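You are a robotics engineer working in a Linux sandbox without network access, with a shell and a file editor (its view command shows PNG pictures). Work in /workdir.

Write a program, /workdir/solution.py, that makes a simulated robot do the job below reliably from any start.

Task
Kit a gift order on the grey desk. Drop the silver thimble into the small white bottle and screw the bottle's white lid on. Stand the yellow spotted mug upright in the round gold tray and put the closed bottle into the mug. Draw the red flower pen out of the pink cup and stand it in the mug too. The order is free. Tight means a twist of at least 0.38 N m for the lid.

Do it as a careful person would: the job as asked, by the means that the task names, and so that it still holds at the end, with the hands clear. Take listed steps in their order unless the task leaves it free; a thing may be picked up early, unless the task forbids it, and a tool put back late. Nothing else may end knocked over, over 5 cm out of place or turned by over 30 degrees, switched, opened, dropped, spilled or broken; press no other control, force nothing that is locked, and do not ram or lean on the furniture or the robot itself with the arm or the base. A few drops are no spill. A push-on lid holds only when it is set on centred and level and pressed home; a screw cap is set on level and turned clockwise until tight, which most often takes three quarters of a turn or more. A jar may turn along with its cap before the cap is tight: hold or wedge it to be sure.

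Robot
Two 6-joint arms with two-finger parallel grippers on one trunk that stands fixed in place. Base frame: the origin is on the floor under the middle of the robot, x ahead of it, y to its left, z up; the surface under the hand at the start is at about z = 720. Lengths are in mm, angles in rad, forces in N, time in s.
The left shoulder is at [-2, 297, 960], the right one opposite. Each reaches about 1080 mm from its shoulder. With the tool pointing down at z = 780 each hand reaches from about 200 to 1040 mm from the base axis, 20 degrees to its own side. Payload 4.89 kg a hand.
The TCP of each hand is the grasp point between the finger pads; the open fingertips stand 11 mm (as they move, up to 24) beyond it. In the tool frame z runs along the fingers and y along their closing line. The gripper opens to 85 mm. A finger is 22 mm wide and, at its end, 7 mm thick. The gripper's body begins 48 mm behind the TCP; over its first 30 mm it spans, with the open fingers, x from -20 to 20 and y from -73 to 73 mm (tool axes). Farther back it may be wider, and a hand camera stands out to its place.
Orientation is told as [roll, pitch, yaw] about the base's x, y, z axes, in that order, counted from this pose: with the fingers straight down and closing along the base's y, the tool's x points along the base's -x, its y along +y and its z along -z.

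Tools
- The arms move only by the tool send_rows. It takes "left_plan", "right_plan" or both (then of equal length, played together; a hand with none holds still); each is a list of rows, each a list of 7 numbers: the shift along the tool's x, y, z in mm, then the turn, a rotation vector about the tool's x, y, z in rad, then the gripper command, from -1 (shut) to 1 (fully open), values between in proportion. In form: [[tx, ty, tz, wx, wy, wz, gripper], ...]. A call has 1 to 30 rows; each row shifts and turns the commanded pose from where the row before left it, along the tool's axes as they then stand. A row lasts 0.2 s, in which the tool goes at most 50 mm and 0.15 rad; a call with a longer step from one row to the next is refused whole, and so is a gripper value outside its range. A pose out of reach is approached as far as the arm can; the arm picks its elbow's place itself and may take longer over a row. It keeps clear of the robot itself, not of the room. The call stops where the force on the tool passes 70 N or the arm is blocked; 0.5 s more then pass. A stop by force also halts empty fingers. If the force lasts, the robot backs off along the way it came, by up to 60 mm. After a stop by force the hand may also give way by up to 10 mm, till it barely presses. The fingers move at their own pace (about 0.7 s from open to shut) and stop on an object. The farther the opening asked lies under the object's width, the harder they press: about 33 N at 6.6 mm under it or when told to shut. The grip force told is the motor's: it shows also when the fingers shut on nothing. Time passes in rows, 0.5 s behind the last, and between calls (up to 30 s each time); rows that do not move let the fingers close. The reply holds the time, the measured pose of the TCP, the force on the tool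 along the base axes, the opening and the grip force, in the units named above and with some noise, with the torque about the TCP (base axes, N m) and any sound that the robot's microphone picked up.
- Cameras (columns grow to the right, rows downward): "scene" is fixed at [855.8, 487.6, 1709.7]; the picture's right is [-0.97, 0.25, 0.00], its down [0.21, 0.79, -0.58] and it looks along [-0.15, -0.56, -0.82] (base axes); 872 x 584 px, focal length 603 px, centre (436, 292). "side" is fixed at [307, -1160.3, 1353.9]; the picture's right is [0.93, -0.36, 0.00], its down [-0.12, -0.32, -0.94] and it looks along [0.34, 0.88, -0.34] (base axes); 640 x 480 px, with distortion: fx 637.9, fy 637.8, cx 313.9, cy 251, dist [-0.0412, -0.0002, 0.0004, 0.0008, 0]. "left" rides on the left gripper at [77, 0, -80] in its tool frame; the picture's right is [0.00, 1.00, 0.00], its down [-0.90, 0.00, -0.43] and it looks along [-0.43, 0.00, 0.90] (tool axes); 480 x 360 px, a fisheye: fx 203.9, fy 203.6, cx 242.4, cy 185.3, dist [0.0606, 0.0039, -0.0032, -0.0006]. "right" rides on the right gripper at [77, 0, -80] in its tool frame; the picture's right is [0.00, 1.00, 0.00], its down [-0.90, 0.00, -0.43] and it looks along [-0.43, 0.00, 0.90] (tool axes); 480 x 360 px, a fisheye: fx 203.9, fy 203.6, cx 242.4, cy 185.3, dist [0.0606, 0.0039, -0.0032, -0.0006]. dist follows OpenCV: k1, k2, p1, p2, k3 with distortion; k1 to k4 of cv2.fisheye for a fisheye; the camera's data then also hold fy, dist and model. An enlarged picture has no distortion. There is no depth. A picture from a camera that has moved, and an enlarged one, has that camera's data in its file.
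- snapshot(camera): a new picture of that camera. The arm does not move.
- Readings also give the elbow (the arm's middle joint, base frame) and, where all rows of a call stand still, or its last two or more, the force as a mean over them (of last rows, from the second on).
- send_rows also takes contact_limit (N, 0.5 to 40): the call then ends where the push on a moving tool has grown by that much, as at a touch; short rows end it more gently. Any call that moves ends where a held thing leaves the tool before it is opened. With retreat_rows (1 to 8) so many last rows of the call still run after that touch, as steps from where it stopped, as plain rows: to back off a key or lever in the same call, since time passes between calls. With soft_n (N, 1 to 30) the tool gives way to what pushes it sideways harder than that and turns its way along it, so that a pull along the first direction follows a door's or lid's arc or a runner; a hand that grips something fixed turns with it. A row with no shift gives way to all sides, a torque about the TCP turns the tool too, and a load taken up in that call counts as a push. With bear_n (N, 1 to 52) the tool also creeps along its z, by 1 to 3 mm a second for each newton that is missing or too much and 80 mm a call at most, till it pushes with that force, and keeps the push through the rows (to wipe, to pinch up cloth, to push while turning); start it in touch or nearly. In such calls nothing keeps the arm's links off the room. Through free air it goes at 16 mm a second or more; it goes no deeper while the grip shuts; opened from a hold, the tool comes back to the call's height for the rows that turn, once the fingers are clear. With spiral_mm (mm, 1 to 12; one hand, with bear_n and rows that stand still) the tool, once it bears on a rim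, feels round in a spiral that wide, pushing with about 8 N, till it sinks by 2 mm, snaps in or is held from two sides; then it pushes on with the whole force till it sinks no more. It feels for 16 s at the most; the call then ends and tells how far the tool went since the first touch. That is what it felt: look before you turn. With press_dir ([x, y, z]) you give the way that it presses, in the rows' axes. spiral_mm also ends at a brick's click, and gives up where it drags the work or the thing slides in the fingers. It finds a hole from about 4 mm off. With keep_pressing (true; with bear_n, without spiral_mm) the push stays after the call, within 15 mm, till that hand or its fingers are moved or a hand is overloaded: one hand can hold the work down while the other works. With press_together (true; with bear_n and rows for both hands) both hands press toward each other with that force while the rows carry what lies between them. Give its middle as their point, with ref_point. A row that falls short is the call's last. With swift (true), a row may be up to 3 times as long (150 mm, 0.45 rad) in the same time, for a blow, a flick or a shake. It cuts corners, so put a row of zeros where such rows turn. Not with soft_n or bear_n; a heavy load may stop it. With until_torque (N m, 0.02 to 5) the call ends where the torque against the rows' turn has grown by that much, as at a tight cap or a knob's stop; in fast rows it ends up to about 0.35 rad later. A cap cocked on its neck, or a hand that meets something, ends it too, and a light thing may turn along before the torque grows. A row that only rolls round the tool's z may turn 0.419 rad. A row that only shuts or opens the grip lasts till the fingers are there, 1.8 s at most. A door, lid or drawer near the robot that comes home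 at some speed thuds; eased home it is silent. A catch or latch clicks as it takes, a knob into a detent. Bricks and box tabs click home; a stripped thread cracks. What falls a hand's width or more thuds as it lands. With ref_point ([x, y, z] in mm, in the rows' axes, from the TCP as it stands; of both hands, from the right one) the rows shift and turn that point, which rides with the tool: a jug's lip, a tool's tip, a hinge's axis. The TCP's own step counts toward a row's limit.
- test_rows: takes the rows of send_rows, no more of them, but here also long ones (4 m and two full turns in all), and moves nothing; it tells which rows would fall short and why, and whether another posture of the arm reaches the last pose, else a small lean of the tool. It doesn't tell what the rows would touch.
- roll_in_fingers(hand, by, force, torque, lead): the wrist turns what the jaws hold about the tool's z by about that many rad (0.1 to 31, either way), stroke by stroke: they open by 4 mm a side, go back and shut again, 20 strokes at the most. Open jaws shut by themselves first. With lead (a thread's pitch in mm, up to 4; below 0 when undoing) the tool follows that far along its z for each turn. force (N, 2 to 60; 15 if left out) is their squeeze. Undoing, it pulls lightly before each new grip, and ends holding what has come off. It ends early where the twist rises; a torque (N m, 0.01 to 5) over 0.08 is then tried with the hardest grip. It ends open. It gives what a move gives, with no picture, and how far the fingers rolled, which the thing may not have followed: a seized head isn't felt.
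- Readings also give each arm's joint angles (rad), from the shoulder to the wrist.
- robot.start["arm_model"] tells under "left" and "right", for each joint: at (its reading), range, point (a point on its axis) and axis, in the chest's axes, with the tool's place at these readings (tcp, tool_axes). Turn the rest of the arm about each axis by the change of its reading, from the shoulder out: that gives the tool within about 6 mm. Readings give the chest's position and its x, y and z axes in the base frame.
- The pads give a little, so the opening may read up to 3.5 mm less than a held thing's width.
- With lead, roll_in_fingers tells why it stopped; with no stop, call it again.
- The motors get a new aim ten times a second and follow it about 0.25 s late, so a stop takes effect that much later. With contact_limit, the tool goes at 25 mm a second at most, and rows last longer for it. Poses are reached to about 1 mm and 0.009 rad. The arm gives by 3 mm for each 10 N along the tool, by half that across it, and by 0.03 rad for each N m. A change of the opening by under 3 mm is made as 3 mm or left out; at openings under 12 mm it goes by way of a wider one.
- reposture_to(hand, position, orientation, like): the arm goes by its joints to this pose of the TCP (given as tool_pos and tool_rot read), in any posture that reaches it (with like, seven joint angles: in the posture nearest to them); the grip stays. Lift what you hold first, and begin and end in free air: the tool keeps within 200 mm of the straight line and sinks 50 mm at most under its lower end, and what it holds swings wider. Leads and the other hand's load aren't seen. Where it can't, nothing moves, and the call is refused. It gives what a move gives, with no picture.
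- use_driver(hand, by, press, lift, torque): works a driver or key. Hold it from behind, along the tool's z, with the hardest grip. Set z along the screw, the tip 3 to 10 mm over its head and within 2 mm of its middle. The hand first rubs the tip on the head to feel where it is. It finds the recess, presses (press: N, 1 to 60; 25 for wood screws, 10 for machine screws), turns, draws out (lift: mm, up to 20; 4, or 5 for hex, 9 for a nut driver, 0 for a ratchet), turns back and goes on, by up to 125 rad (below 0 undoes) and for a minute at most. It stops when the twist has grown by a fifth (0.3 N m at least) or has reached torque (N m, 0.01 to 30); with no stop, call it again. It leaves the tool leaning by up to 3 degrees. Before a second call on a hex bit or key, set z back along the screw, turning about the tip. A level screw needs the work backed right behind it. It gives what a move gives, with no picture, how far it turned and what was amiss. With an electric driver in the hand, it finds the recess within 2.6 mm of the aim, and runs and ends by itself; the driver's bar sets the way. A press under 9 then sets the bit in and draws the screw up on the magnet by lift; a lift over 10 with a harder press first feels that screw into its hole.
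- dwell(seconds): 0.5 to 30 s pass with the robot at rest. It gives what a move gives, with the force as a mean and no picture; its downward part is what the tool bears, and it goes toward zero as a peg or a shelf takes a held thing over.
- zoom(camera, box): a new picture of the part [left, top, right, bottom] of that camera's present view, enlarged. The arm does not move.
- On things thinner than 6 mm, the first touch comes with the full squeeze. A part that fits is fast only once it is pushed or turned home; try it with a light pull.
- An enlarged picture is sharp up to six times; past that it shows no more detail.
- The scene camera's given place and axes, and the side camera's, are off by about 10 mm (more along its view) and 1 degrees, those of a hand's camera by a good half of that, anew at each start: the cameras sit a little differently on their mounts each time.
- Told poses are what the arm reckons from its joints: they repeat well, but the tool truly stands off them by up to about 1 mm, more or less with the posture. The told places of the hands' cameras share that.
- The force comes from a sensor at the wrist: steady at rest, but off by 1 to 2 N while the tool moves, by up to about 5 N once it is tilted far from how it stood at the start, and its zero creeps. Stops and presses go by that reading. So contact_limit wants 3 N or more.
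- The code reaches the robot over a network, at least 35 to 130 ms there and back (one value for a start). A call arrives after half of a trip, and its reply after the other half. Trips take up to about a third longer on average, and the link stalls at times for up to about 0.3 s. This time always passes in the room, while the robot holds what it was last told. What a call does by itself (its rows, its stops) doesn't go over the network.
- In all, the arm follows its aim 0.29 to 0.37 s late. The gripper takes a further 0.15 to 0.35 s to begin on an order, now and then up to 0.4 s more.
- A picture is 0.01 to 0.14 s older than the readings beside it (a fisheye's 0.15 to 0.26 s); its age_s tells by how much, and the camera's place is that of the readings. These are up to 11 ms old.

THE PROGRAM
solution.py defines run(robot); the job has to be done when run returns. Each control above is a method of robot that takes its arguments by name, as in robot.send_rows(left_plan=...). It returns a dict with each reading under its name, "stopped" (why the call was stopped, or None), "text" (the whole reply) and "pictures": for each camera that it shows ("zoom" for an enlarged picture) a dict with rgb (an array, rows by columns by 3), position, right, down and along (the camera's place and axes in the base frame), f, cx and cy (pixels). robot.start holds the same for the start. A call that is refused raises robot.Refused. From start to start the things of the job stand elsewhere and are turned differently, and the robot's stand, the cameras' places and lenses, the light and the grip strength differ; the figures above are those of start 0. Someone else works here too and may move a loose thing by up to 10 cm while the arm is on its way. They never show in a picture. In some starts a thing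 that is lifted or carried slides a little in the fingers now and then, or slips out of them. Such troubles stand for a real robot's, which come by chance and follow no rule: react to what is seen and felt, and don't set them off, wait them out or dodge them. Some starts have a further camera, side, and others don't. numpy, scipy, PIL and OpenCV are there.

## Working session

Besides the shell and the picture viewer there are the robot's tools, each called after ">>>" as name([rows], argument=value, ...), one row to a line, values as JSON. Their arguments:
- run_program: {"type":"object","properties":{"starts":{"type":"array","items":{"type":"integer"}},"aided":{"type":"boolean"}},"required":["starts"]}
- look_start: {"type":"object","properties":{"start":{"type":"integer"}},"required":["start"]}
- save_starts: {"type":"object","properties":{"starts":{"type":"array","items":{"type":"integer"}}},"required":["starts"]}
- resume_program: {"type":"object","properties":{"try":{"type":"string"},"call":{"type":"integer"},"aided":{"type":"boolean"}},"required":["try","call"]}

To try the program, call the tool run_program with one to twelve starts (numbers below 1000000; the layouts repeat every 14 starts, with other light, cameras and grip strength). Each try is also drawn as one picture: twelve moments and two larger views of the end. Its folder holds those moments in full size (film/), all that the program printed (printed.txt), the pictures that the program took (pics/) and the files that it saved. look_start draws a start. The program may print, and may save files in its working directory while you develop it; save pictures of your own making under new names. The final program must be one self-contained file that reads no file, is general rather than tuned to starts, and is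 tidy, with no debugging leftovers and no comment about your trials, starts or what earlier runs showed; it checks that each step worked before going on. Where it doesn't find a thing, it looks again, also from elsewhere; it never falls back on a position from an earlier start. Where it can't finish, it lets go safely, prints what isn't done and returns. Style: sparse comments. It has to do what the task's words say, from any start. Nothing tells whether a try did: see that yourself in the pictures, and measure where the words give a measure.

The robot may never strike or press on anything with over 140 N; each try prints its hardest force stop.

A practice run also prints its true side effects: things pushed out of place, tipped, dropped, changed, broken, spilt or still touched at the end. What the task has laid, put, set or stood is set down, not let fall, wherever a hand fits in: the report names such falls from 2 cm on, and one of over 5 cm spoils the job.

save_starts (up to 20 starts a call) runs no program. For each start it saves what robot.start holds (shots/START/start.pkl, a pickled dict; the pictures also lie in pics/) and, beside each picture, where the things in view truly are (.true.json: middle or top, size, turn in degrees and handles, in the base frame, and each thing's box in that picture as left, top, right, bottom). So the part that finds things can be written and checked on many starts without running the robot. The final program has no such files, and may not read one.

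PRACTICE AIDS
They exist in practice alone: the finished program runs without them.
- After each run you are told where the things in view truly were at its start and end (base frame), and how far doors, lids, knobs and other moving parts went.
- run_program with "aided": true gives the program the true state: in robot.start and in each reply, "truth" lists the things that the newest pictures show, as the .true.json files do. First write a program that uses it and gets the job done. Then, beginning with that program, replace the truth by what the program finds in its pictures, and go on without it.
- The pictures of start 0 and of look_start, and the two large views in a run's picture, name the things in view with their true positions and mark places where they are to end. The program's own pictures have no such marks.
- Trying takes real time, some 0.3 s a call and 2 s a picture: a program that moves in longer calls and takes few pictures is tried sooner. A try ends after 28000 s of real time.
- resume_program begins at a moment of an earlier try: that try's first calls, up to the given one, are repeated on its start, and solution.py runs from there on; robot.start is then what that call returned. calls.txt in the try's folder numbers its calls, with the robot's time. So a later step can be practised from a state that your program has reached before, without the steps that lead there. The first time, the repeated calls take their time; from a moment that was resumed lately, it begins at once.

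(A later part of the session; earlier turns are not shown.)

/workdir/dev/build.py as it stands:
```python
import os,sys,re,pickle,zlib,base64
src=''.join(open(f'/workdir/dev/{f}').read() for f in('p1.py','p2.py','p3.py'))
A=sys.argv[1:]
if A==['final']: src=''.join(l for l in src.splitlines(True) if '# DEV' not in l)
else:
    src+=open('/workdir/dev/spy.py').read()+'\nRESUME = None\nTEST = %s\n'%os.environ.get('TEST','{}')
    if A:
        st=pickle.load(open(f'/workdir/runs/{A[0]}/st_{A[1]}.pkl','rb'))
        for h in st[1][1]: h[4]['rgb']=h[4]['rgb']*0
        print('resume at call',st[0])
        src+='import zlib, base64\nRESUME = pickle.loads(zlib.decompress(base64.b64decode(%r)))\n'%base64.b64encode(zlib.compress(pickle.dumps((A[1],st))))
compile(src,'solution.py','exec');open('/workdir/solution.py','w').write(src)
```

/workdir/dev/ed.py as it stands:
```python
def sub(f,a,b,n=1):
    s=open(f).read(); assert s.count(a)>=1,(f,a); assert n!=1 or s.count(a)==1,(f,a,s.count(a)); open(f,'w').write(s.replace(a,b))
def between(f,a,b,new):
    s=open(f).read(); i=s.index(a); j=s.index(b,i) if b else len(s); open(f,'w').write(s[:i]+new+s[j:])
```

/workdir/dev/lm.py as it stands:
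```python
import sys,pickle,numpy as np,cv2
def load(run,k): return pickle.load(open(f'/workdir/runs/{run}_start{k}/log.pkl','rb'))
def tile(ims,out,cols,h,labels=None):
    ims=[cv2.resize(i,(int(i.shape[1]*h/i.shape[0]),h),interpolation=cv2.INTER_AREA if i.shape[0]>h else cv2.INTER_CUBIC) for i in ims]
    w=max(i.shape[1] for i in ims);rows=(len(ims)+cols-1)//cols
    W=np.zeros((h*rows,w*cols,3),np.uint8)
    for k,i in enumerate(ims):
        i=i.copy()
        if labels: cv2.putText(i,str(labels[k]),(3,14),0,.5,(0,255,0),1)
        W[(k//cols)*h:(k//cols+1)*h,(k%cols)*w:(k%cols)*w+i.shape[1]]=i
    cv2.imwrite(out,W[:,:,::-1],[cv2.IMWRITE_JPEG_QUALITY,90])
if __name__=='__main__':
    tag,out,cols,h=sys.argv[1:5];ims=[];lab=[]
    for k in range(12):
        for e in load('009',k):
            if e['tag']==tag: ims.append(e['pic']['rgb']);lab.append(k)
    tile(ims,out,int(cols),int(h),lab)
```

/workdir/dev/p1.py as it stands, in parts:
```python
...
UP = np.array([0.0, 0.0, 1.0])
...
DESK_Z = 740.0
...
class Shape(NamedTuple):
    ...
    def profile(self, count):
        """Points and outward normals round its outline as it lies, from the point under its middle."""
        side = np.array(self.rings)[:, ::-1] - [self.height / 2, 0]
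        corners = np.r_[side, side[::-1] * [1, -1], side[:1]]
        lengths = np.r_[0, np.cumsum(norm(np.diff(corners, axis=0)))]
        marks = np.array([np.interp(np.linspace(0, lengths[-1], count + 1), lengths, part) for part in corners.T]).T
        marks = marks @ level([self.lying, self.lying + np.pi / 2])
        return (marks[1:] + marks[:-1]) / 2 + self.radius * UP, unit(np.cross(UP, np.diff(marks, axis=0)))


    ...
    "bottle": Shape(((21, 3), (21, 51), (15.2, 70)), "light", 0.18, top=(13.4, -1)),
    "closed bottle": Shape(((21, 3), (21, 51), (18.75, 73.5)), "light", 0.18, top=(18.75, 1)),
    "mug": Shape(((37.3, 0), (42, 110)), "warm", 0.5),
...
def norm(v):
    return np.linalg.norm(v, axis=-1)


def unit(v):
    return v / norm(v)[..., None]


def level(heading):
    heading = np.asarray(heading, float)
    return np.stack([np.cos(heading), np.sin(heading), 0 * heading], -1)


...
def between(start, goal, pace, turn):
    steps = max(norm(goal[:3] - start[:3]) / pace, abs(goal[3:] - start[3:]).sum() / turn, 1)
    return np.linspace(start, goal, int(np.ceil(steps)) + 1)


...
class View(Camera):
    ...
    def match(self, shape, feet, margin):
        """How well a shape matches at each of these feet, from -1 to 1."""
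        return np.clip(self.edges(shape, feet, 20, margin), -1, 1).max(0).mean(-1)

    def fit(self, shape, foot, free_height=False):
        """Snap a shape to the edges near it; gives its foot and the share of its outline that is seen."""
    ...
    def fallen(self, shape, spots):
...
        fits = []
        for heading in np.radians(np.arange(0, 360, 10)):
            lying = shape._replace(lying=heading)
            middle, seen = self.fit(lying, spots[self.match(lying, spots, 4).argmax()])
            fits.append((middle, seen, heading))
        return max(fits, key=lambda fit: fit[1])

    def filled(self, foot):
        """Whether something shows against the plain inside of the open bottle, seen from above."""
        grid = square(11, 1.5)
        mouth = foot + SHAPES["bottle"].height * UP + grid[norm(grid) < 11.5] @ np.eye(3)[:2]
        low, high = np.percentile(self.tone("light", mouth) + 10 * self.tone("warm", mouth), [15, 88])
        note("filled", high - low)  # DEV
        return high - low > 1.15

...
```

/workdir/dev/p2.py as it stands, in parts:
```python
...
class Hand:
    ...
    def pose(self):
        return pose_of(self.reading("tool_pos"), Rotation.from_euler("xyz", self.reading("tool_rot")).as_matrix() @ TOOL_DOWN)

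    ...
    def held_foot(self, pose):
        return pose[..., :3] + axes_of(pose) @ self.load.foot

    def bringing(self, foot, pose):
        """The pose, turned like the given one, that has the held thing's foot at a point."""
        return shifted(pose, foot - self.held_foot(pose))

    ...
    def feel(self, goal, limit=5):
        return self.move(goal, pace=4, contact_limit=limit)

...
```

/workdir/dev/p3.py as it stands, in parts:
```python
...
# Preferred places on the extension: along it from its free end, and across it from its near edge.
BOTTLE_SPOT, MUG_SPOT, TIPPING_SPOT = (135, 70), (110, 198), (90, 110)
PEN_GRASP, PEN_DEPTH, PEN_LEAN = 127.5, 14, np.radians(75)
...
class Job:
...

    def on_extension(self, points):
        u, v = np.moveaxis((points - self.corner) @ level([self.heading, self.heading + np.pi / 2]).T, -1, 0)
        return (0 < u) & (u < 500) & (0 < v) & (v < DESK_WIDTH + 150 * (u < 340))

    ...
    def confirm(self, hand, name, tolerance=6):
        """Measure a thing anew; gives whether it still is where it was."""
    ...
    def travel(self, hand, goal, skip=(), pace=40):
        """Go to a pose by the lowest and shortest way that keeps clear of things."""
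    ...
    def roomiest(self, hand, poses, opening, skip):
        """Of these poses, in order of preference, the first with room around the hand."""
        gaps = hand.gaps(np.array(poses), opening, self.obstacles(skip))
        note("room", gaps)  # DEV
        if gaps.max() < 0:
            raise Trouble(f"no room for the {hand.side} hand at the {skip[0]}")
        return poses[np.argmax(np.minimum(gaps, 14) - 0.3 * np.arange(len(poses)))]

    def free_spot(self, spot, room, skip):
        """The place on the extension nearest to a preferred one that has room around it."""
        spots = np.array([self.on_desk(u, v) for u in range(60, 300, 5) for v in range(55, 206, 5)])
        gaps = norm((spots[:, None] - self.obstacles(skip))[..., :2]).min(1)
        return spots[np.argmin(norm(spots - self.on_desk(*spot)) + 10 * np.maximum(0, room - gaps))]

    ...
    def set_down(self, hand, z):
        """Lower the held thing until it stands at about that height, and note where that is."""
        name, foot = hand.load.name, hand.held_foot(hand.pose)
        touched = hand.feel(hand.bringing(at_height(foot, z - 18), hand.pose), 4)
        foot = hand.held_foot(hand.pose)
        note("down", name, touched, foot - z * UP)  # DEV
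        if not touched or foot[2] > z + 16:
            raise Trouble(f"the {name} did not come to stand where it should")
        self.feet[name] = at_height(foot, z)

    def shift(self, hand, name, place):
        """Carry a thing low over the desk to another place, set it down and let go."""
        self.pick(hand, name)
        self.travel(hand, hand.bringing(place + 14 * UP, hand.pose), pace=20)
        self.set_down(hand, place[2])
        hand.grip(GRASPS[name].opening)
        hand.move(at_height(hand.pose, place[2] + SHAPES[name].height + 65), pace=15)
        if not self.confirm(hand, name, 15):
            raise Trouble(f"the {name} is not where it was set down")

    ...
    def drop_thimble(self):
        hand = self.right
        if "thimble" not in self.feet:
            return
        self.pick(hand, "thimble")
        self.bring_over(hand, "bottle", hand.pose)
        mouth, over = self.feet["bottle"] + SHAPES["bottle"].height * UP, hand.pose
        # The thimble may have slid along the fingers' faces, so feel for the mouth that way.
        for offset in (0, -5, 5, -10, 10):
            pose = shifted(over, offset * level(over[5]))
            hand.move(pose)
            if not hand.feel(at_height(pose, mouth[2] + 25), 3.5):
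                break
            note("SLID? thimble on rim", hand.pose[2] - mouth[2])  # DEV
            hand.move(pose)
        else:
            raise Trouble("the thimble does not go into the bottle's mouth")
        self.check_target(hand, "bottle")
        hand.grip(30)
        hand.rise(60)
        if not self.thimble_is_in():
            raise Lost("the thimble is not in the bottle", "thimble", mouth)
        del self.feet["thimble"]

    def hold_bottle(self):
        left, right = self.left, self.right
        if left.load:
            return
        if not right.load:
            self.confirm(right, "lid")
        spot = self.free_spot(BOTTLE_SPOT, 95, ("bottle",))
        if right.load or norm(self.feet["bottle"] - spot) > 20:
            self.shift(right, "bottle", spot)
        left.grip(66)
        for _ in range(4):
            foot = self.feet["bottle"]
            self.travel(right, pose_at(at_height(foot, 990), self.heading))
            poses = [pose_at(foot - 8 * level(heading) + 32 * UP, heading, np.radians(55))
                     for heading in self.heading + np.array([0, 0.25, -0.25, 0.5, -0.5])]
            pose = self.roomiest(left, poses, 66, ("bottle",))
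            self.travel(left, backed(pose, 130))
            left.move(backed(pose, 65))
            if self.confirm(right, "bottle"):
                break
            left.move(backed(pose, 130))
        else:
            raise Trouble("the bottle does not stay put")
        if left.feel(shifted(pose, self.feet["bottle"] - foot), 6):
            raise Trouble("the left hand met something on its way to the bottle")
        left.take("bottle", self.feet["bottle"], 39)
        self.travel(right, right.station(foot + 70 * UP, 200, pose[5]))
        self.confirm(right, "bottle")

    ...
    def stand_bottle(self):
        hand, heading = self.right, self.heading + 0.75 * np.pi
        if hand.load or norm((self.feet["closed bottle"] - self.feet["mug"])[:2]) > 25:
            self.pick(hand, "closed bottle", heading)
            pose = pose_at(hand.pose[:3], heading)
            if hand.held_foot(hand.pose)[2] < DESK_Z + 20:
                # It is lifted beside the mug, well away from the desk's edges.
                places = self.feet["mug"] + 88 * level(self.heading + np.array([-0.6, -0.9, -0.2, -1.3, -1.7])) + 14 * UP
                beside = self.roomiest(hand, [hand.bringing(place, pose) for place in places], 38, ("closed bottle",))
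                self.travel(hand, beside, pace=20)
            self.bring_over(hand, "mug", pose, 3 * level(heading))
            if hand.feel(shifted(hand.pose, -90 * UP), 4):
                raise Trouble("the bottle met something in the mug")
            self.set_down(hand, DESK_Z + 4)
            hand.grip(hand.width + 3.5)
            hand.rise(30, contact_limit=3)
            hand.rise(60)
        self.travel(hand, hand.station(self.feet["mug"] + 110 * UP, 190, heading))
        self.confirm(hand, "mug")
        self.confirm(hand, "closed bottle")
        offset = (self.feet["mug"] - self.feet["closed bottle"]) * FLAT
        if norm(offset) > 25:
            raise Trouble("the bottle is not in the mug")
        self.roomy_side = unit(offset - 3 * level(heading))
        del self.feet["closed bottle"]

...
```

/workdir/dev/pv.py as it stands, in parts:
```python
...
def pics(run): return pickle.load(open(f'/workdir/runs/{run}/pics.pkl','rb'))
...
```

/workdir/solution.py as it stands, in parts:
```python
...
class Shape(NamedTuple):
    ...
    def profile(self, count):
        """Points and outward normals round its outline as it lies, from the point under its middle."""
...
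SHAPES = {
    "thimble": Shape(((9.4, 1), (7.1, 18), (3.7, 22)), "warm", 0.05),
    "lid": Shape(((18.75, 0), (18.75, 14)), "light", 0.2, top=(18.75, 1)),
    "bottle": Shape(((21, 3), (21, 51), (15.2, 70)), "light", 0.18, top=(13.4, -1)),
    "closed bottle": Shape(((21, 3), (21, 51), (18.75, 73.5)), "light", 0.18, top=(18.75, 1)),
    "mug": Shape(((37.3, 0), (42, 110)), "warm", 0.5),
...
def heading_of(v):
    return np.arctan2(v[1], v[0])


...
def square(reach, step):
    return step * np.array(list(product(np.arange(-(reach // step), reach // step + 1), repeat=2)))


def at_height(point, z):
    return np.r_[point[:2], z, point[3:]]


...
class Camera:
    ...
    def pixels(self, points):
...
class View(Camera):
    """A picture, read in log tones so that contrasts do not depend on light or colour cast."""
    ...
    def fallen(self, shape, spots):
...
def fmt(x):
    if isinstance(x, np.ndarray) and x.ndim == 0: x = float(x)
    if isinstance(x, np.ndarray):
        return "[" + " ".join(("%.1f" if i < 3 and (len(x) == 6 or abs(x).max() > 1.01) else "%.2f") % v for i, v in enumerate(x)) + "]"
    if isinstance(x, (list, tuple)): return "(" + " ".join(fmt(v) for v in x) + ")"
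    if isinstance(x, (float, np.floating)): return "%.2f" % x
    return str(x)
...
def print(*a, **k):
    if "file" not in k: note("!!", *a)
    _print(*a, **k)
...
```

```bash
cd /workdir/dev; python3 dg.py 023 "" 150 2>/dev/null | grep -v "Stopped\|slipped out\|flower " | awk '/^==/{n=0} n++<20' | cut -c1-160
```

```text
== 023_start21
  seat_lid 123 t173 down bottle True [591.5 -174.4 14.3]
  seat_lid 128 t178 sight right bottle [591.5 -174.4 740.0] (([13.0 -3.3 0.0] 1) ([13.0 -3.3 0.0] 1))
  seat_lid 161 t229 TEST DROP lid [655.3 -124.3 826.8]
  seat_lid 172 t243 hollow 0.99
  seat_lid 188 t267 retrieve lid [666.1 -132.7 740.0] 140 0.40 [667.2 -133.9 740.0] 1
  seat_lid 192 t270 hollow 0.43
  stand_bot 335 t509 TEST DROP closed bottle [676.4 -118.9 870.3]
  stand_bot 348 t526 retrieve closed bottle [619.9 -234.3 740.0] 60 0.58 [615.1 -240.3 740.0] 0.43
  stand_bot 352 t531 retrieve closed bottle [624.6 -227.5 740.0] 60 0.58 [626.4 -223.0 740.0] 0.44
  stand_bot 352 t531    err closed bottle [4.6 7.5] tilt 92 z (731 789)
  stand_bot 357 t537 retrieve closed bottle [623.2 -229.9 740.0] 240 0.57 [611.0 -245.1 740.0] 0.39
  stand_bot 357 t537    err closed bottle [3.2 5.1] tilt 92 z (731 789)
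  stand_bot 366 t548 retrieve closed bottle [699.7 -109.9 740.0] 120 0.22 [673.5 -90.4 740.0] 0.36
  stand_bot 366 t548 !! Trouble: did not find the closed bottle.
  stand_bot 377 t562 retrieve closed bottle [616.3 -241.0 740.0] 240 0.58 [613.7 -239.5 740.0] 0.46
  stand_bot 377 t562    err closed bottle [-3.7 -6.0] tilt 92 z (731 789)
  stand_bot 385 t571 retrieve closed bottle [624.7 -227.3 740.0] 60 0.58 [626.2 -223.0 740.0] 0.44
  stand_bot 385 t571    err closed bottle [4.7 7.7] tilt 92 z (731 789)
  stand_bot 391 t578 retrieve closed bottle [621.3 -232.6 740.0] 60 0.58 [610.6 -244.8 740.0] 0.36
== 023_start22
  seat_lid 174 t245 TEST DROP lid [624.7 -144.9 826.5]
  seat_lid 183 t256 hollow 1.18
  seat_lid 196 t276 retrieve lid [616.7 -127.9 740.0] 330 0.31 [616.1 -127.3 740.0] 1
  seat_lid 201 t280 hollow -0
  seat_lid 227 t318 !! Trouble: the right hand met something on its way down to the lid.
  seat_lid 235 t326 !! Trouble: the right hand met something on its way down to the lid.
  seat_lid 257 t355 SLID lid [-4.4 -0.1 3.9] 0.66
  seat_lid 257 t355    err lid [3.9 -0.5] tilt 1 z (802 818)
  stand_bot 325 t475 TEST DROP closed bottle [639.5 -153.1 869.9]
  stand_bot 339 t493 retrieve closed bottle [609.9 -269.8 740.0] 70 0.60 [609.6 -258.5 740.0] 0.38
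  stand_bot 343 t498 retrieve closed bottle [614.3 -256.8 740.0] 250 0.43 [610.5 -253.8 740.0] 0.43
  stand_bot 343 t498    err closed bottle [4.3 14.2] tilt 92 z (732 788)
  stand_bot 348 t503 retrieve closed bottle [610.7 -268.5 740.0] 70 0.57 [608.6 -263.3 740.0] 0.38
  stand_bot 348 t503    err closed bottle [0.7 2.5] tilt 92 z (732 788)
  stand_bot 355 t512 retrieve closed bottle [655.1 -145.9 740.0] 110 0.19 [632.1 -124.8 740.0] 0.44
  stand_bot 355 t512 !! Trouble: did not find the closed bottle.
  stand_bot 371 t532 retrieve closed bottle [609.9 -269.9 740.0] 70 0.61 [609.5 -258.6 740.0] 0.40
  stand_bot 375 t536 retrieve closed bottle [614.3 -256.7 740.0] 250 0.49 [611.5 -262.1 740.0] 0.39
  stand_bot 375 t536    err closed bottle [4.3 14.3] tilt 92 z (732 788)
== 023_start23
  seat_lid 137 t217 TEST DROP lid [699.7 -144.5 826.0]
  seat_lid 147 t231 hollow 1.38
  seat_lid 164 t258 retrieve lid [712.2 -111.0 740.0] 110 0.36 [711.6 -109.1 740.0] 1
  seat_lid 168 t261 hollow 0.51
  stand_bot 313 t522 TEST DROP closed bottle [711.0 -159.5 870.4]
  stand_bot 326 t541 retrieve closed bottle [696.9 -295.2 740.0] 90 0.58 [697.1 -304.7 740.0] 0.39
  stand_bot 330 t546 retrieve closed bottle [697.9 -281.1 740.0] 270 0.53 [694.1 -282.0 740.0] 0.43
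  stand_bot 330 t546    err closed bottle [1.9 13.9] tilt 92 z (732 788)
  stand_bot 336 t553 retrieve closed bottle [696.7 -294.7 740.0] 90 0.61 [694.5 -306.7 740.0] 0.35
  stand_bot 341 t560 retrieve closed bottle [741.9 -139.0 740.0] 120 0.18 [711.4 -160.4 740.0] 0
  stand_bot 341 t560 !! Trouble: did not find the closed bottle.
  stand_bot 351 t573 retrieve closed bottle [696.5 -292.6 740.0] 270 0.60 [696.8 -304.4 740.0] 0.39
  stand_bot 356 t579 retrieve closed bottle [697.0 -286.6 740.0] 90 0.54 [693.9 -281.9 740.0] 0.43
  stand_bot 356 t579    err closed bottle [1.0 8.4] tilt 92 z (732 788)
  stand_bot 360 t584 retrieve closed bottle [696.7 -294.5 740.0] 90 0.58 [694.2 -306.5 740.0] 0.36
  stand_bot 365 t591 retrieve closed bottle [739.7 -136.5 740.0] 300 0.22 [711.4 -160.4 740.0] 0
  stand_bot 365 t591 !! Trouble: did not find the closed bottle.
  stand_bot 378 t608 retrieve closed bottle [696.7 -295.2 740.0] 90 0.60 [696.7 -304.3 740.0] 0.39
  stand_bot 384 t616 retrieve closed bottle [697.2 -286.5 740.0] 90 0.54 [694.0 -281.8 740.0] 0.43
== 023_start24
  seat_lid 159 t242 TEST DROP lid [735.3 -40.5 826.7]
  seat_lid 169 t256 hollow 0.48
  seat_lid 182 t277 retrieve lid [782.4 -12.5 740.0] 230 0.57 [763.2 -6.7 740.0] 0.18
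  seat_lid 186 t282 retrieve lid [732.5 -31.3 740.0] 140 0.36 [733.7 -32.6 740.0] 1
  seat_lid 191 t286 hollow 0.54
  stand_bot 342 t551 TEST DROP closed bottle [706.8 -62.1 870.2]
  stand_bot 355 t569 retrieve closed bottle [618.0 -76.3 740.0] 330 0.61 [621.2 -74.4 740.0] 0.44
  stand_bot 360 t575 retrieve closed bottle [617.0 -75.8 740.0] 330 0.64 [624.0 -73.0 740.0] 0.42
  stand_bot 367 t584 retrieve closed bottle [619.2 -76.9 740.0] 330 0.57 [617.6 -77.5 740.0] 0.36
  stand_bot 374 t593 retrieve closed bottle [680.6 -62.5 740.0] 0 0.26 [692.2 -79.5 740.0] 0.19
  stand_bot 374 t593 !! Trouble: did not find the closed bottle.
  stand_bot 386 t609 retrieve closed bottle [611.4 -72.6 740.0] 150 0.54 [617.7 -77.5 740.0] 0.35
  stand_bot 386 t609    err closed bottle [-5.6 3.4] tilt 92 z (731 789)
  stand_bot 391 t615 retrieve closed bottle [621.8 -78.0 740.0] 150 0.57 [621.3 -74.6 740.0] 0.43
  stand_bot 391 t615    err closed bottle [4.8 -2.0] tilt 92 z (731 789)
  stand_bot 400 t626 retrieve closed bottle [616.9 -75.9 740.0] 330 0.64 [623.9 -72.9 740.0] 0.43
  stand_bot 405 t632 retrieve closed bottle [707.7 -48.4 740.0] 110 0.24 [717.4 -78.5 740.0] 0.19
  stand_bot 405 t632 !! Trouble: did not find the closed bottle.
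  stand_bot 418 t649 retrieve closed bottle [611.3 -72.6 740.0] 150 0.56 [604.3 -69.5 740.0] 0.42
== 023_start25
  drop_thim 99 t142 SLID? thimble on rim 24.90
  drop_thim 102 t146 SLID? thimble on rim 29.90
  drop_thim 105 t150 SLID? thimble on rim 30
  drop_thim 108 t155 SLID? thimble on rim 29.90
  drop_thim 111 t159 SLID? thimble on rim 29.80
  drop_thim 113 t162 !! Trouble: the thimble does not go into the bottle's mouth.
  seat_lid 178 t257 TEST DROP lid [743.0 -102.1 826.2]
  seat_lid 191 t274 hollow 1.16
  seat_lid 207 t298 retrieve lid [747.7 -106.1 740.0] 20 0.40 [747.4 -106.3 740.0] 1
  seat_lid 212 t302 hollow 0.52
  stand_bot 355 t545 TEST DROP closed bottle [747.2 -126.2 869.4]
  stand_bot 369 t563 retrieve closed bottle [738.8 -225.3 740.0] 280 0.75 [737.1 -215.0 740.0] 0.39
  stand_pen 432 t672    err cup [1.1 -2.3] tilt 0 z (740 850)
  stand_pen 436 t677    err cup [0.9 -2.5] tilt 0 z (740 850)
  stand_pen 452 t705 TEST DROP pen [915.6 -436.1 880.6]
  stand_pen 468 t729    err cup [1.5 -2.1] tilt 0 z (740 850)
  stand_pen 474 t739 lying pen [747.1 -385.2 748.0] [0.53 -0.85 -0] 0.59
  stand_pen 474 t739    err pen [3.7 -2.6 19.0] tilt 87 z (707 751)
  stand_pen 474 t739 !! Trouble: did not find the pen within reach on the desk.
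```

```bash
cd /workdir/dev; cat > /tmp/ly.py <<'E'
import sys,pickle,time; sys.path.insert(0,'/workdir'); sys.path.insert(0,'/workdir/dev'); import os; os.chdir('/tmp')
import solution as s, numpy as np, cv2
from lm import tile
s.note=lambda *a: None
ims=[]
for r,cs in ((21,(348,352)),(22,(339,348)),(23,(326,336)),(24,(355,360)),(25,(369,))):
    P,(d,H)=pickle.load(open(f'/workdir/runs/023_start{r}/pics.pkl','rb'))
    for c,cam,p,t in P:
        if c in cs:
            v=s.View(p,H[1][0]); b=np.array(t['calcium bottle']['centre']); l=np.array(t['lid']['centre'])
            sh=s.SHAPES['closed bottle']
            m,sc,h=v.fallen(sh,s.at_height(b,740)+s.square(26,2)@np.eye(3)[:2])
            print(r,c,s.fmt(m-b),round(sc,2),round(np.degrees(h)),'true',round(np.degrees(s.heading_of(l-b))%360),s.fmt(v.eye-b))
            im=p['rgb'].copy()
            for u,w in zip(*v.pixels(m+sh._replace(lying=h).profile(48)[0])): cv2.circle(im,(int(u),int(w)),1,(255,0,0),-1)
            ims.append(im[60:420,60:420])
tile(ims[1::2]+ims[-1:],'/tmp/a.jpg',5,300)
E
python3 /tmp/ly.py
```

```text
21 348 [-0.1 0.6 -20.0] 0.57 60 true 235 [12.7 11.2 171.5]
21 352 [-0.1 -0.2 -20.0] 0.6 60 true 235 [24.5 29.5 170.3]
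22 339 [-0.2 1.1 -20.0] 0.61 70 true 253 [2.0 10.6 181.1]
22 348 [0.7 2.4 -20.0] 0.6 70 true 253 [-3.6 -8.1 180.2]
23 326 [0.9 -0.2 -20.0] 0.58 90 true 268 [1.2 16.2 183.7]
23 336 [0.7 0.2 -20.0] 0.6 90 true 268 [-0.3 7.1 183.8]
24 355 [-6.2 3.9 -20.0] 0.5 150 true 152 [10.4 17.7 173.5]
24 360 [-0.0 0.2 -20.0] 0.65 330 true 152 [23.9 11.2 173.4]
25 369 [-0.2 1.6 -20.0] 0.74 280 true 279 [9.2 18.8 173.5]
```

View /tmp/a.jpg

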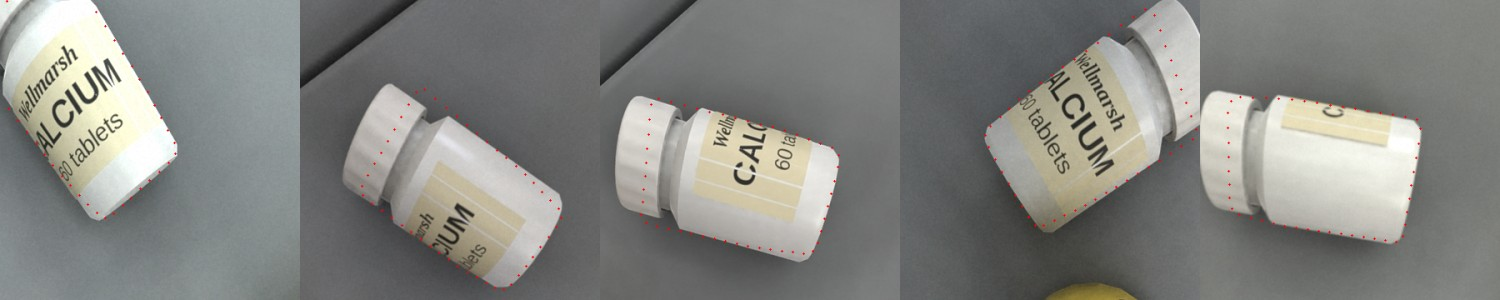

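```bash
cd /workdir/dev; python3 - <<'E'
from ed import *
f='p1.py'
sub(f,'Shape(((21, 3), (21, 51), (18.75, 73.5)), "light", 0.18, top=(18.75, 1)),','''Shape(((18, 0), (21, 3), (21, 51), (15.2, 56), (15.2, 59), (18.75, 60), (18.75, 73.5)),
                           "light", 0.18, top=(18.75, 1)),''')
between(f,'        marks = marks @ level(','\n\nSHAPES','''        along, across = (marks[1:] + marks[:-1]).T / 2
        arch = np.sqrt(np.maximum(np.interp(along, *side.T) ** 2 - across ** 2, 0))
        frame = level([self.lying, self.lying + np.pi / 2])
        points = np.c_[along, across] @ frame + (self.radius + arch[:, None]) * UP
        return points, unit(np.cross(UP, np.diff(marks, axis=0) @ frame))
''')
between(f,'        fits = []\n        for heading in np.radians(np.arange(0, 360, 10)):','    def filled(','''        def fit(heading):
            lying = shape._replace(lying=heading)
            return *self.fit(lying, spots[self.match(lying, spots, 4).argmax()]), heading

        def best(headings):
            return max(map(fit, headings), key=lambda found: found[1])

        rough = best(np.radians(np.arange(0, 360, 12)))[2]
        return best(rough + np.radians([end + turn for end in (0, 180) for turn in range(-8, 9, 2)]))

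''')
f='p3.py'
sub(f,'''            if not hand.feel(at_height(pose, mouth[2] + 25), 3.5):
                break''','''            hand.feel(at_height(pose, mouth[2] + 25.5), 3.5)
            if hand.pose[2] < mouth[2] + 27:
                break''')
sub(f,'place + 14 * UP, hand.pose','place + 18 * UP, hand.pose')
sub(f,'foot[2] > z + 16:','foot[2] > z + 20:')
sub(f,'''-1.3, -1.7])) + 14 * UP
                beside = self.roomiest(hand, [hand.bringing(place, pose) for place in places], 38, ("closed bottle",))
                self.travel(hand, beside, pace=20)''','''-1.3, -1.7]))
                poses = [hand.bringing(place + 18 * UP, pose) for place in places]
                self.travel(hand, self.roomiest(hand, poses, 38, ("closed bottle",)), pace=20)''')
sub(f,'if hand.held_foot(hand.pose)[2] < DESK_Z + 20:','if hand.held_foot(hand.pose)[2] < DESK_Z + 25:')
sub(f,'''        if not right.load:
            self.confirm(right, "lid")
        spot = self.free_spot(BOTTLE_SPOT, 95, ("bottle",))
        if right.load or norm(self.feet["bottle"] - spot) > 20:
            self.shift(right, "bottle", spot)
''','''        if right.load:
            self.shift(right, right.load.name, self.free_spot(TIPPING_SPOT, 90, (right.load.name,)))
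        self.confirm(right, "lid")
        # The lid has to lie where the right hand can take it while the left one holds the bottle.
        u, v = self.desk_place(self.feet["lid"])
        if u < 100 or np.hypot(u - BOTTLE_SPOT[0], v - BOTTLE_SPOT[1]) < 135:
            self.shift(right, "lid", self.free_spot(LID_SPOT, 70, ("lid",)))
        spot = self.free_spot(BOTTLE_SPOT, 110, ("bottle",))
        if norm(self.feet["bottle"] - spot) > 20:
            self.shift(right, "bottle", spot)
''')
sub(f,'BOTTLE_SPOT, MUG_SPOT, TIPPING_SPOT = (135, 70), (110, 198), (90, 110)','BOTTLE_SPOT, LID_SPOT, MUG_SPOT, TIPPING_SPOT = (135, 70), (190, 205), (110, 198), (90, 110)')
sub(f,'''    def on_extension(self, points):
        u, v = np.moveaxis((points - self.corner) @ level([self.heading, self.heading + np.pi / 2]).T, -1, 0)
''','''    def desk_place(self, points):
        return np.moveaxis((points - self.corner) @ level([self.heading, self.heading + np.pi / 2]).T, -1, 0)

    def on_extension(self, points):
        u, v = self.desk_place(points)
''')
E
TEST='{}' python3 build.py; python3 /tmp/ly.py
```

```text
21 348 [-1.2 -0.9 -20.0] 0.99 236 true 235 [12.7 11.2 171.5]
21 352 [-0.7 -0.6 -20.0] 0.82 236 true 235 [24.5 29.5 170.3]
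22 339 [-0.7 -1.4 -20.0] 0.97 254 true 253 [2.0 10.6 181.1]
22 348 [-0.4 -1.6 -20.0] 0.99 254 true 253 [-3.6 -8.1 180.2]
23 326 [0.7 -2.3 -20.0] 0.97 268 true 268 [1.2 16.2 183.7]
23 336 [0.4 -2.4 -20.0] 0.97 268 true 268 [-0.3 7.1 183.8]
24 355 [-1.8 1.3 -20.0] 0.93 152 true 152 [10.4 17.7 173.5]
24 360 [-1.7 1.2 -20.0] 0.96 152 true 152 [23.9 11.2 173.4]
25 369 [0.4 -2.5 -20.0] 1.0 278 true 279 [9.2 18.8 173.5]
```

```bash
cd /workdir/dev && cat p1.py
```

```text
"""Kit a gift order: thimble into the bottle, lid on, bottle and pen into the mug, mug into the tray.

The right hand does the fine work on the desk's extension, where both arms reach. The left hand
holds the bottle for screwing and carries the filled mug to the tray.
"""
from contextlib import suppress
from itertools import product
from typing import NamedTuple

import cv2
import numpy as np
from scipy.ndimage import map_coordinates
from scipy.optimize import least_squares
from scipy.spatial.transform import Rotation

UP = np.array([0.0, 0.0, 1.0])
FLAT = 1 - UP
TOOL_DOWN = np.diag([-1.0, 1.0, -1.0])
RNG = np.random.default_rng(0)

DESK_Z = 740.0
DESK_WIDTH = 257.0
PEN_RADIUS = 3.7


class Shape(NamedTuple):
    rings: tuple  # (radius, height) of the circles that make its outline
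    tone: str  # the tone in which it stands out from the desk
    contrast: float
    top: tuple = ()  # an edge on its top: radius, and 1 if it is lighter inside or else -1
    base: float = DESK_Z
    lying: float = None  # if it lies on its side, the heading from its foot to its top

    @property
    def radius(self):
        return max(self.rings)[0]

    @property
    def height(self):
        return self.rings[-1][1]

    def profile(self, count):
        """Points and outward normals round its outline as it lies, from the point under its middle."""
        side = np.array(self.rings)[:, ::-1] - [self.height / 2, 0]
        corners = np.r_[side, side[::-1] * [1, -1], side[:1]]
        lengths = np.r_[0, np.cumsum(norm(np.diff(corners, axis=0)))]
        marks = np.array([np.interp(np.linspace(0, lengths[-1], count + 1), lengths, part) for part in corners.T]).T
        along, across = (marks[1:] + marks[:-1]).T / 2
        arch = np.sqrt(np.maximum(np.interp(along, *side.T) ** 2 - across ** 2, 0))
        frame = level([self.lying, self.lying + np.pi / 2])
        points = np.c_[along, across] @ frame + (self.radius + arch[:, None]) * UP
        return points, unit(np.cross(UP, np.diff(marks, axis=0) @ frame))


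SHAPES = {
    "thimble": Shape(((9.4, 1), (7.1, 18), (3.7, 22)), "warm", 0.05),
    "lid": Shape(((18.75, 0), (18.75, 14)), "light", 0.2, top=(18.75, 1)),
    "bottle": Shape(((21, 3), (21, 51), (15.2, 70)), "light", 0.18, top=(13.4, -1)),
    "closed bottle": Shape(((18, 0), (21, 3), (21, 51), (15.2, 56), (15.2, 59), (18.75, 60), (18.75, 73.5)),
                           "light", 0.18, top=(18.75, 1)),
    "mug": Shape(((37.3, 0), (42, 110)), "warm", 0.5),
    "served mug": Shape(((37.3, 0), (42, 110)), "light", 0.25),
    "cup": Shape(((35.4, 0), (40, 110)), "pink", 0.2),
    "tray": Shape(((59, 0), (68.5, 18)), "warm", 0.4, base=DESK_Z + 2),
    "memo pad": Shape(((45, 22), (45, 24)), "warm", 0.5),
}


class Trouble(Exception):
    """A step went wrong in a way that another try may mend."""


class Lost(Trouble):
    """A thing is neither in the hand nor standing where it was looked for."""

    def __init__(self, text, name, place):
        super().__init__(text)
        self.name, self.place = name, at_height(place, DESK_Z)


class Halt(Exception):
    """An arm was stopped or fell short, so the move is not to be tried again."""


# ---------------------------------------------------------------- geometry

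def norm(v):
    return np.linalg.norm(v, axis=-1)


def unit(v):
    return v / norm(v)[..., None]


def level(heading):
    heading = np.asarray(heading, float)
    return np.stack([np.cos(heading), np.sin(heading), 0 * heading], -1)


def heading_of(v):
    return np.arctan2(v[1], v[0])


def around(count):
    return level(np.arange(count) * 2 * np.pi / count)


def square(reach, step):
    return step * np.array(list(product(np.arange(-(reach // step), reach // step + 1), repeat=2)))


def at_height(point, z):
    return np.r_[point[:2], z, point[3:]]


def axes_of(pose):
    """Tool axes of a pose, which is a position, a tilt from straight down about x and y, and a heading."""
    return (Rotation.from_rotvec(pose[..., 3:] * UP) * Rotation.from_rotvec(pose[..., 3:] * FLAT)).as_matrix() @ TOOL_DOWN


def pose_of(position, axes):
    turn = Rotation.from_matrix(axes @ TOOL_DOWN)
    z, w = turn.as_quat()[2:]
    heading = 2 * np.arctan2(z * np.copysign(1, w), abs(w))
    return np.r_[position, (Rotation.from_rotvec(-heading * UP) * turn).as_rotvec()[:2], heading]


def pose_at(position, heading=0.0, lean=0.0):
    return np.r_[position, 0, -lean, heading]


def shifted(pose, by):
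    return pose + np.r_[by, 0, 0, 0]


def backed(pose, by):
    return shifted(pose, -by * axes_of(pose)[:, 2])


def between(start, goal, pace, turn):
    steps = max(norm(goal[:3] - start[:3]) / pace, abs(goal[3:] - start[3:]).sum() / turn, 1)
    return np.linspace(start, goal, int(np.ceil(steps)) + 1)


# ---------------------------------------------------------------- seeing

class Camera:
    """A hand's camera; `fix` is a shift and a turn that correct its told place and axes."""

    def __init__(self, data, fix):
        self.data = data
        axes = np.array([data["right"], data["down"], data["along"]], float).T
        self.eye = np.array(data["position"], float) + axes @ fix[:3]
        self.axes = axes @ Rotation.from_rotvec(fix[3:]).as_matrix()

    def pixels(self, points):
        data = self.data
        x, y, z = np.moveaxis((points - self.eye) @ self.axes, -1, 0)
        if data.get("model") == "fisheye":
            off = np.hypot(x, y) + 1e-9
            angle = np.arctan2(off, z)
            scale = angle * np.polyval([*data["dist"][::-1], 1], angle ** 2) / off
        else:
            scale = 1 / np.maximum(z, 1e-6)
        return data["cx"] + data["f"] * x * scale, data["cy"] + data.get("fy", data["f"]) * y * scale


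class View(Camera):
    """A picture, read in log tones so that contrasts do not depend on light or colour cast."""

    def __init__(self, picture, fix):
        super().__init__(picture, fix)
        smooth = cv2.GaussianBlur(picture["rgb"].astype(np.float32), (0, 0), 0.7)
        r, g, b = np.log(smooth + 8).transpose(2, 0, 1)
        warm, red = (r + g) / 2 - b, r - np.maximum(g, b)
        self.tones = dict(light=(r + g + b) / 3, warm=warm, red=red, pink=red - np.maximum(0, warm - 0.3))

    def tone(self, name, points):
        u, v = self.pixels(points)
        return map_coordinates(self.tones[name], [v, u], order=1, cval=np.nan)

    def fall(self, name, points, across):
        """By how much a tone falls across these points; 0 outside the picture."""
        return np.nan_to_num(self.tone(name, points - across) - self.tone(name, points + across))

    def edges(self, shape, feet, count, margin):
        """The fall of tone, in units of its contrast, round a thing's outline and its top's edge."""
        if shape.lying is not None:
            lines = [shape.profile(count)]
        else:
            radius, height = np.array(shape.rings, float).T
            normals, offset = around(count), feet - self.eye
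            spread = ((offset @ normals.T)[..., None] + radius) / np.maximum(-offset[..., 2, None, None] - height, 1)
            ring = spread.argmax(-1)[..., None]
            lines = [(radius[ring] * normals + height[ring] * UP, normals)]
            if shape.top:
                lines.append((shape.top[0] * normals + shape.height * UP, shape.top[1] * normals))
        falls = np.array([self.fall(shape.tone, feet[..., None, :] + points, margin * outward)
                          for points, outward in lines]) / shape.contrast
        return falls * (falls < 9)

    def match(self, shape, feet, margin):
        """How well a shape matches at each of these feet, from -1 to 1."""
        return np.clip(self.edges(shape, feet, 20, margin), -1, 1).max(0).mean(-1)

    def fit(self, shape, foot, free_height=False):
        """Snap a shape to the edges near it; gives its foot and the share of its outline that is seen."""
        slack = max(0.5 + shape.radius / 50, 1.2 * norm(foot - self.eye) / self.data["f"])
        ray = (foot + shape.height * UP - self.eye) / shape.radius * free_height
        for margin in np.geomspace(2 + shape.radius / 12, slack, 10):
            noise = RNG.normal(0, margin / 2, (120, 3))
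            feet = foot + noise * FLAT + noise[:, 2:] * ray / 2
            score = sum(np.tanh(self.edges(shape, feet, 48, m) / 2).sum((0, 2)) for m in (margin, margin / 2))
            foot = feet[np.argsort(-score)[:10]].mean(0)
        return foot, np.mean(self.edges(shape, foot, 72, slack).max(0) > 0.5)

    def candidates(self, shape, near, reach, free_height=False, plane=np.eye(3)[:2]):
        """The best few fits of a shape within reach of a point, best first."""
        margin = 2.5 + shape.radius / 12
        feet = near + square(reach, margin) @ plane
        score, fits = self.match(shape, feet, margin), []
        while len(fits) < 4 and score.max() > 0.3:
            best = feet[score.argmax()]
            foot, seen = self.fit(shape, best, free_height)
            fits.append((foot, seen * (abs(foot[2] - near[2]) < 28)))
            score[norm(feet - best) < 3 * margin] = -1
        return sorted(fits, key=lambda fit: -fit[1])

    def fallen(self, shape, spots):
        """The best fit of a shape on its side with its middle over one of these spots: place, score and heading."""
        def fit(heading):
            lying = shape._replace(lying=heading)
            return *self.fit(lying, spots[self.match(lying, spots, 4).argmax()]), heading

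        def best(headings):
            return max(map(fit, headings), key=lambda found: found[1])

        rough = best(np.radians(np.arange(0, 360, 12)))[2]
        return best(rough + np.radians([end + turn for end in (0, 180) for turn in range(-8, 9, 2)]))

    def filled(self, foot):
        """Whether something shows against the plain inside of the open bottle, seen from above."""
        grid = square(11, 1.5)
        mouth = foot + SHAPES["bottle"].height * UP + grid[norm(grid) < 11.5] @ np.eye(3)[:2]
        low, high = np.percentile(self.tone("light", mouth) + 10 * self.tone("warm", mouth), [15, 88])
        note("filled", high - low)  # DEV
        return high - low > 1.15

    def hollow(self, foot):
        """Whether there is a dark hollow where the top of a lid standing here would be."""
        top, normals = foot + SHAPES["lid"].height * UP, around(24)
        note("hollow", np.median(self.fall("light", top + 14 * normals, -3.3 * normals)))  # DEV
        return np.median(self.fall("light", top + 14 * normals, -3.3 * normals)) > 0.12

    def handle(self, foot):
        """The heading of a mug's handle, if it shows."""
        def warmth(headings):
            arc = [foot + radius * level(headings) + z * UP for radius, z in ((62, 90), (69, 72), (69, 55))]
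            return self.tone("warm", np.array(arc))

        headings = np.radians(np.arange(0, 360, 2))
        ridge = warmth(headings) - np.maximum(warmth(headings - 0.2), warmth(headings + 0.2))
        score = np.nan_to_num(np.clip(ridge, 0, 1)).mean(0)
        score += (np.roll(score, 1) + np.roll(score, -1)) / 2
        return headings[score.argmax()] if score.max() > 0.5 else None

    def desk(self, near):
        """The near corner and the heading of the desk's extension, by its edges against the carpet."""
        edges = ([(0, v, -1, 0) for v in np.linspace(15, DESK_WIDTH - 15, 12)]
                 + [(u, 0, 0, -1) for u in np.linspace(15, 125, 9)]
                 + [(u, DESK_WIDTH, 0, 1) for u in np.linspace(10, 60, 4)])
        edges, corner, heading, score = np.array(edges), near, -np.pi / 4, 0
        for reach, margin, turn in ((180, 8, 0.25), (12, 2.5, 0.05)):
            corners, fits = corner + square(reach, margin) @ np.eye(3)[:2], []
            for angle in heading + np.linspace(-turn, turn, 11):
                frame = level([angle, angle + np.pi / 2])
                fall = -self.fall("red", corners[:, None] + edges[:, :2] @ frame, margin * edges[:, 2:] @ frame)
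                scores = np.tanh(fall / 0.6).mean(1)
                fits.append((scores.max(), corners[scores.argmax()], angle))
            score, corner, heading = max(fits, key=lambda fit: fit[0])
        return corner, heading, score

    def streak(self, points, axis, margin):
        """How much redder than both its sides a pen's shaft through these points would be."""
        side = unit(np.cross(points - self.eye, axis))
        inner, outer = max(PEN_RADIUS - margin, 0), PEN_RADIUS + margin
        one, other = (np.tanh(self.fall("red", points + way * (outer + inner) / 2, way * (outer - inner) / 2) / 0.8)
                      for way in (side, -side))
        return (2 * np.minimum(one, other) + one + other) / 4

    def pen_tip(self, near, axis, score):
        """Where a shaft that shows with this score ends."""
        points = near + np.arange(-40, 90)[:, None] * axis
        return points[np.cumsum(score / 2 - self.streak(points, axis, 2.5)).argmax()]


def fit_pen(views, line, ranges, stations):
    """The pen's tip, axis and score. `line` turns lengths from these ranges into the tip and a higher point."""
    def scores(guesses, margin):
        tips, tops = line(*guesses.T[..., None])
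        axes = unit(tops - tips)[:, None]
        return np.mean([view.streak(tips[:, None] + stations[:, None] * axes, axes, margin) for view in views], (0, 2))

    guesses = np.array(list(product(*ranges)), float)
    for margin in np.geomspace(4, 1.3, 20):
        best = guesses[np.argsort(-scores(guesses, margin))[:12]]
        guesses = RNG.normal(np.repeat(best, 40, 0), margin / 3)
    tip, top = line(*best.mean(0))
    return tip, unit(top - tip), scores(best, 2.5).mean()


def fit_lying_pen(view, near, reach):
    """The tip, axis and score of the pen where it lies on the desk within reach of a point."""
    def line(x, y, arc):
        middle, axis = near + x * level(0) + y * level(np.pi / 2) + 8 * UP, level(np.squeeze(arc) / 70)
        return middle - 75 * axis, middle

    span = range(-reach, reach + 1, 6)
    tip, axis, score = fit_pen([view], line, (span, span, range(0, 220, 5)), np.linspace(8, 142, 12))
    along = np.arange(-50, 200)
    points, side = tip + along[:, None] * axis, np.cross(UP, axis)
    bulge = np.min([np.maximum(*(view.fall(tone, points + 13 * way, 7 * way) for tone in ("light", "red")))
                    for way in (side, -side)], 0)
    flower = along[np.convolve(np.clip(bulge, 0, 0.3), np.ones(31), "same").argmax()]
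    note("flower", flower)  # DEV
    tip, axis = tip + flower * axis, axis * np.sign(flower - 75.5)
    tip = tip - 170 * axis
    return view.pen_tip(tip, axis, score), axis, score


def solve_camera(sightings, height):
    """The camera fix under which these (view, point) sightings of one point agree, and their worst misfit."""
    def misfit(x):
        errors = [x[:3] / 8, x[3:6] / 0.015]
        for view, point in sightings:
            seen = (point - view.eye) @ view.axes
            error = Rotation.from_rotvec(-x[3:6]).apply((np.r_[x[6:], height] - view.eye) @ view.axes - x[:3]) - seen
            depth = error @ unit(seen)
            errors += [(error - depth * unit(seen)) / 0.3, [depth / 2.5]]
        return np.concatenate(errors)

    solved = least_squares(misfit, np.r_[np.zeros(6), sightings[0][1][:2]], x_scale="jac")
    return solved.x[:6], np.r_[solved.x[6:], height], abs(solved.fun[6:]).max()
```

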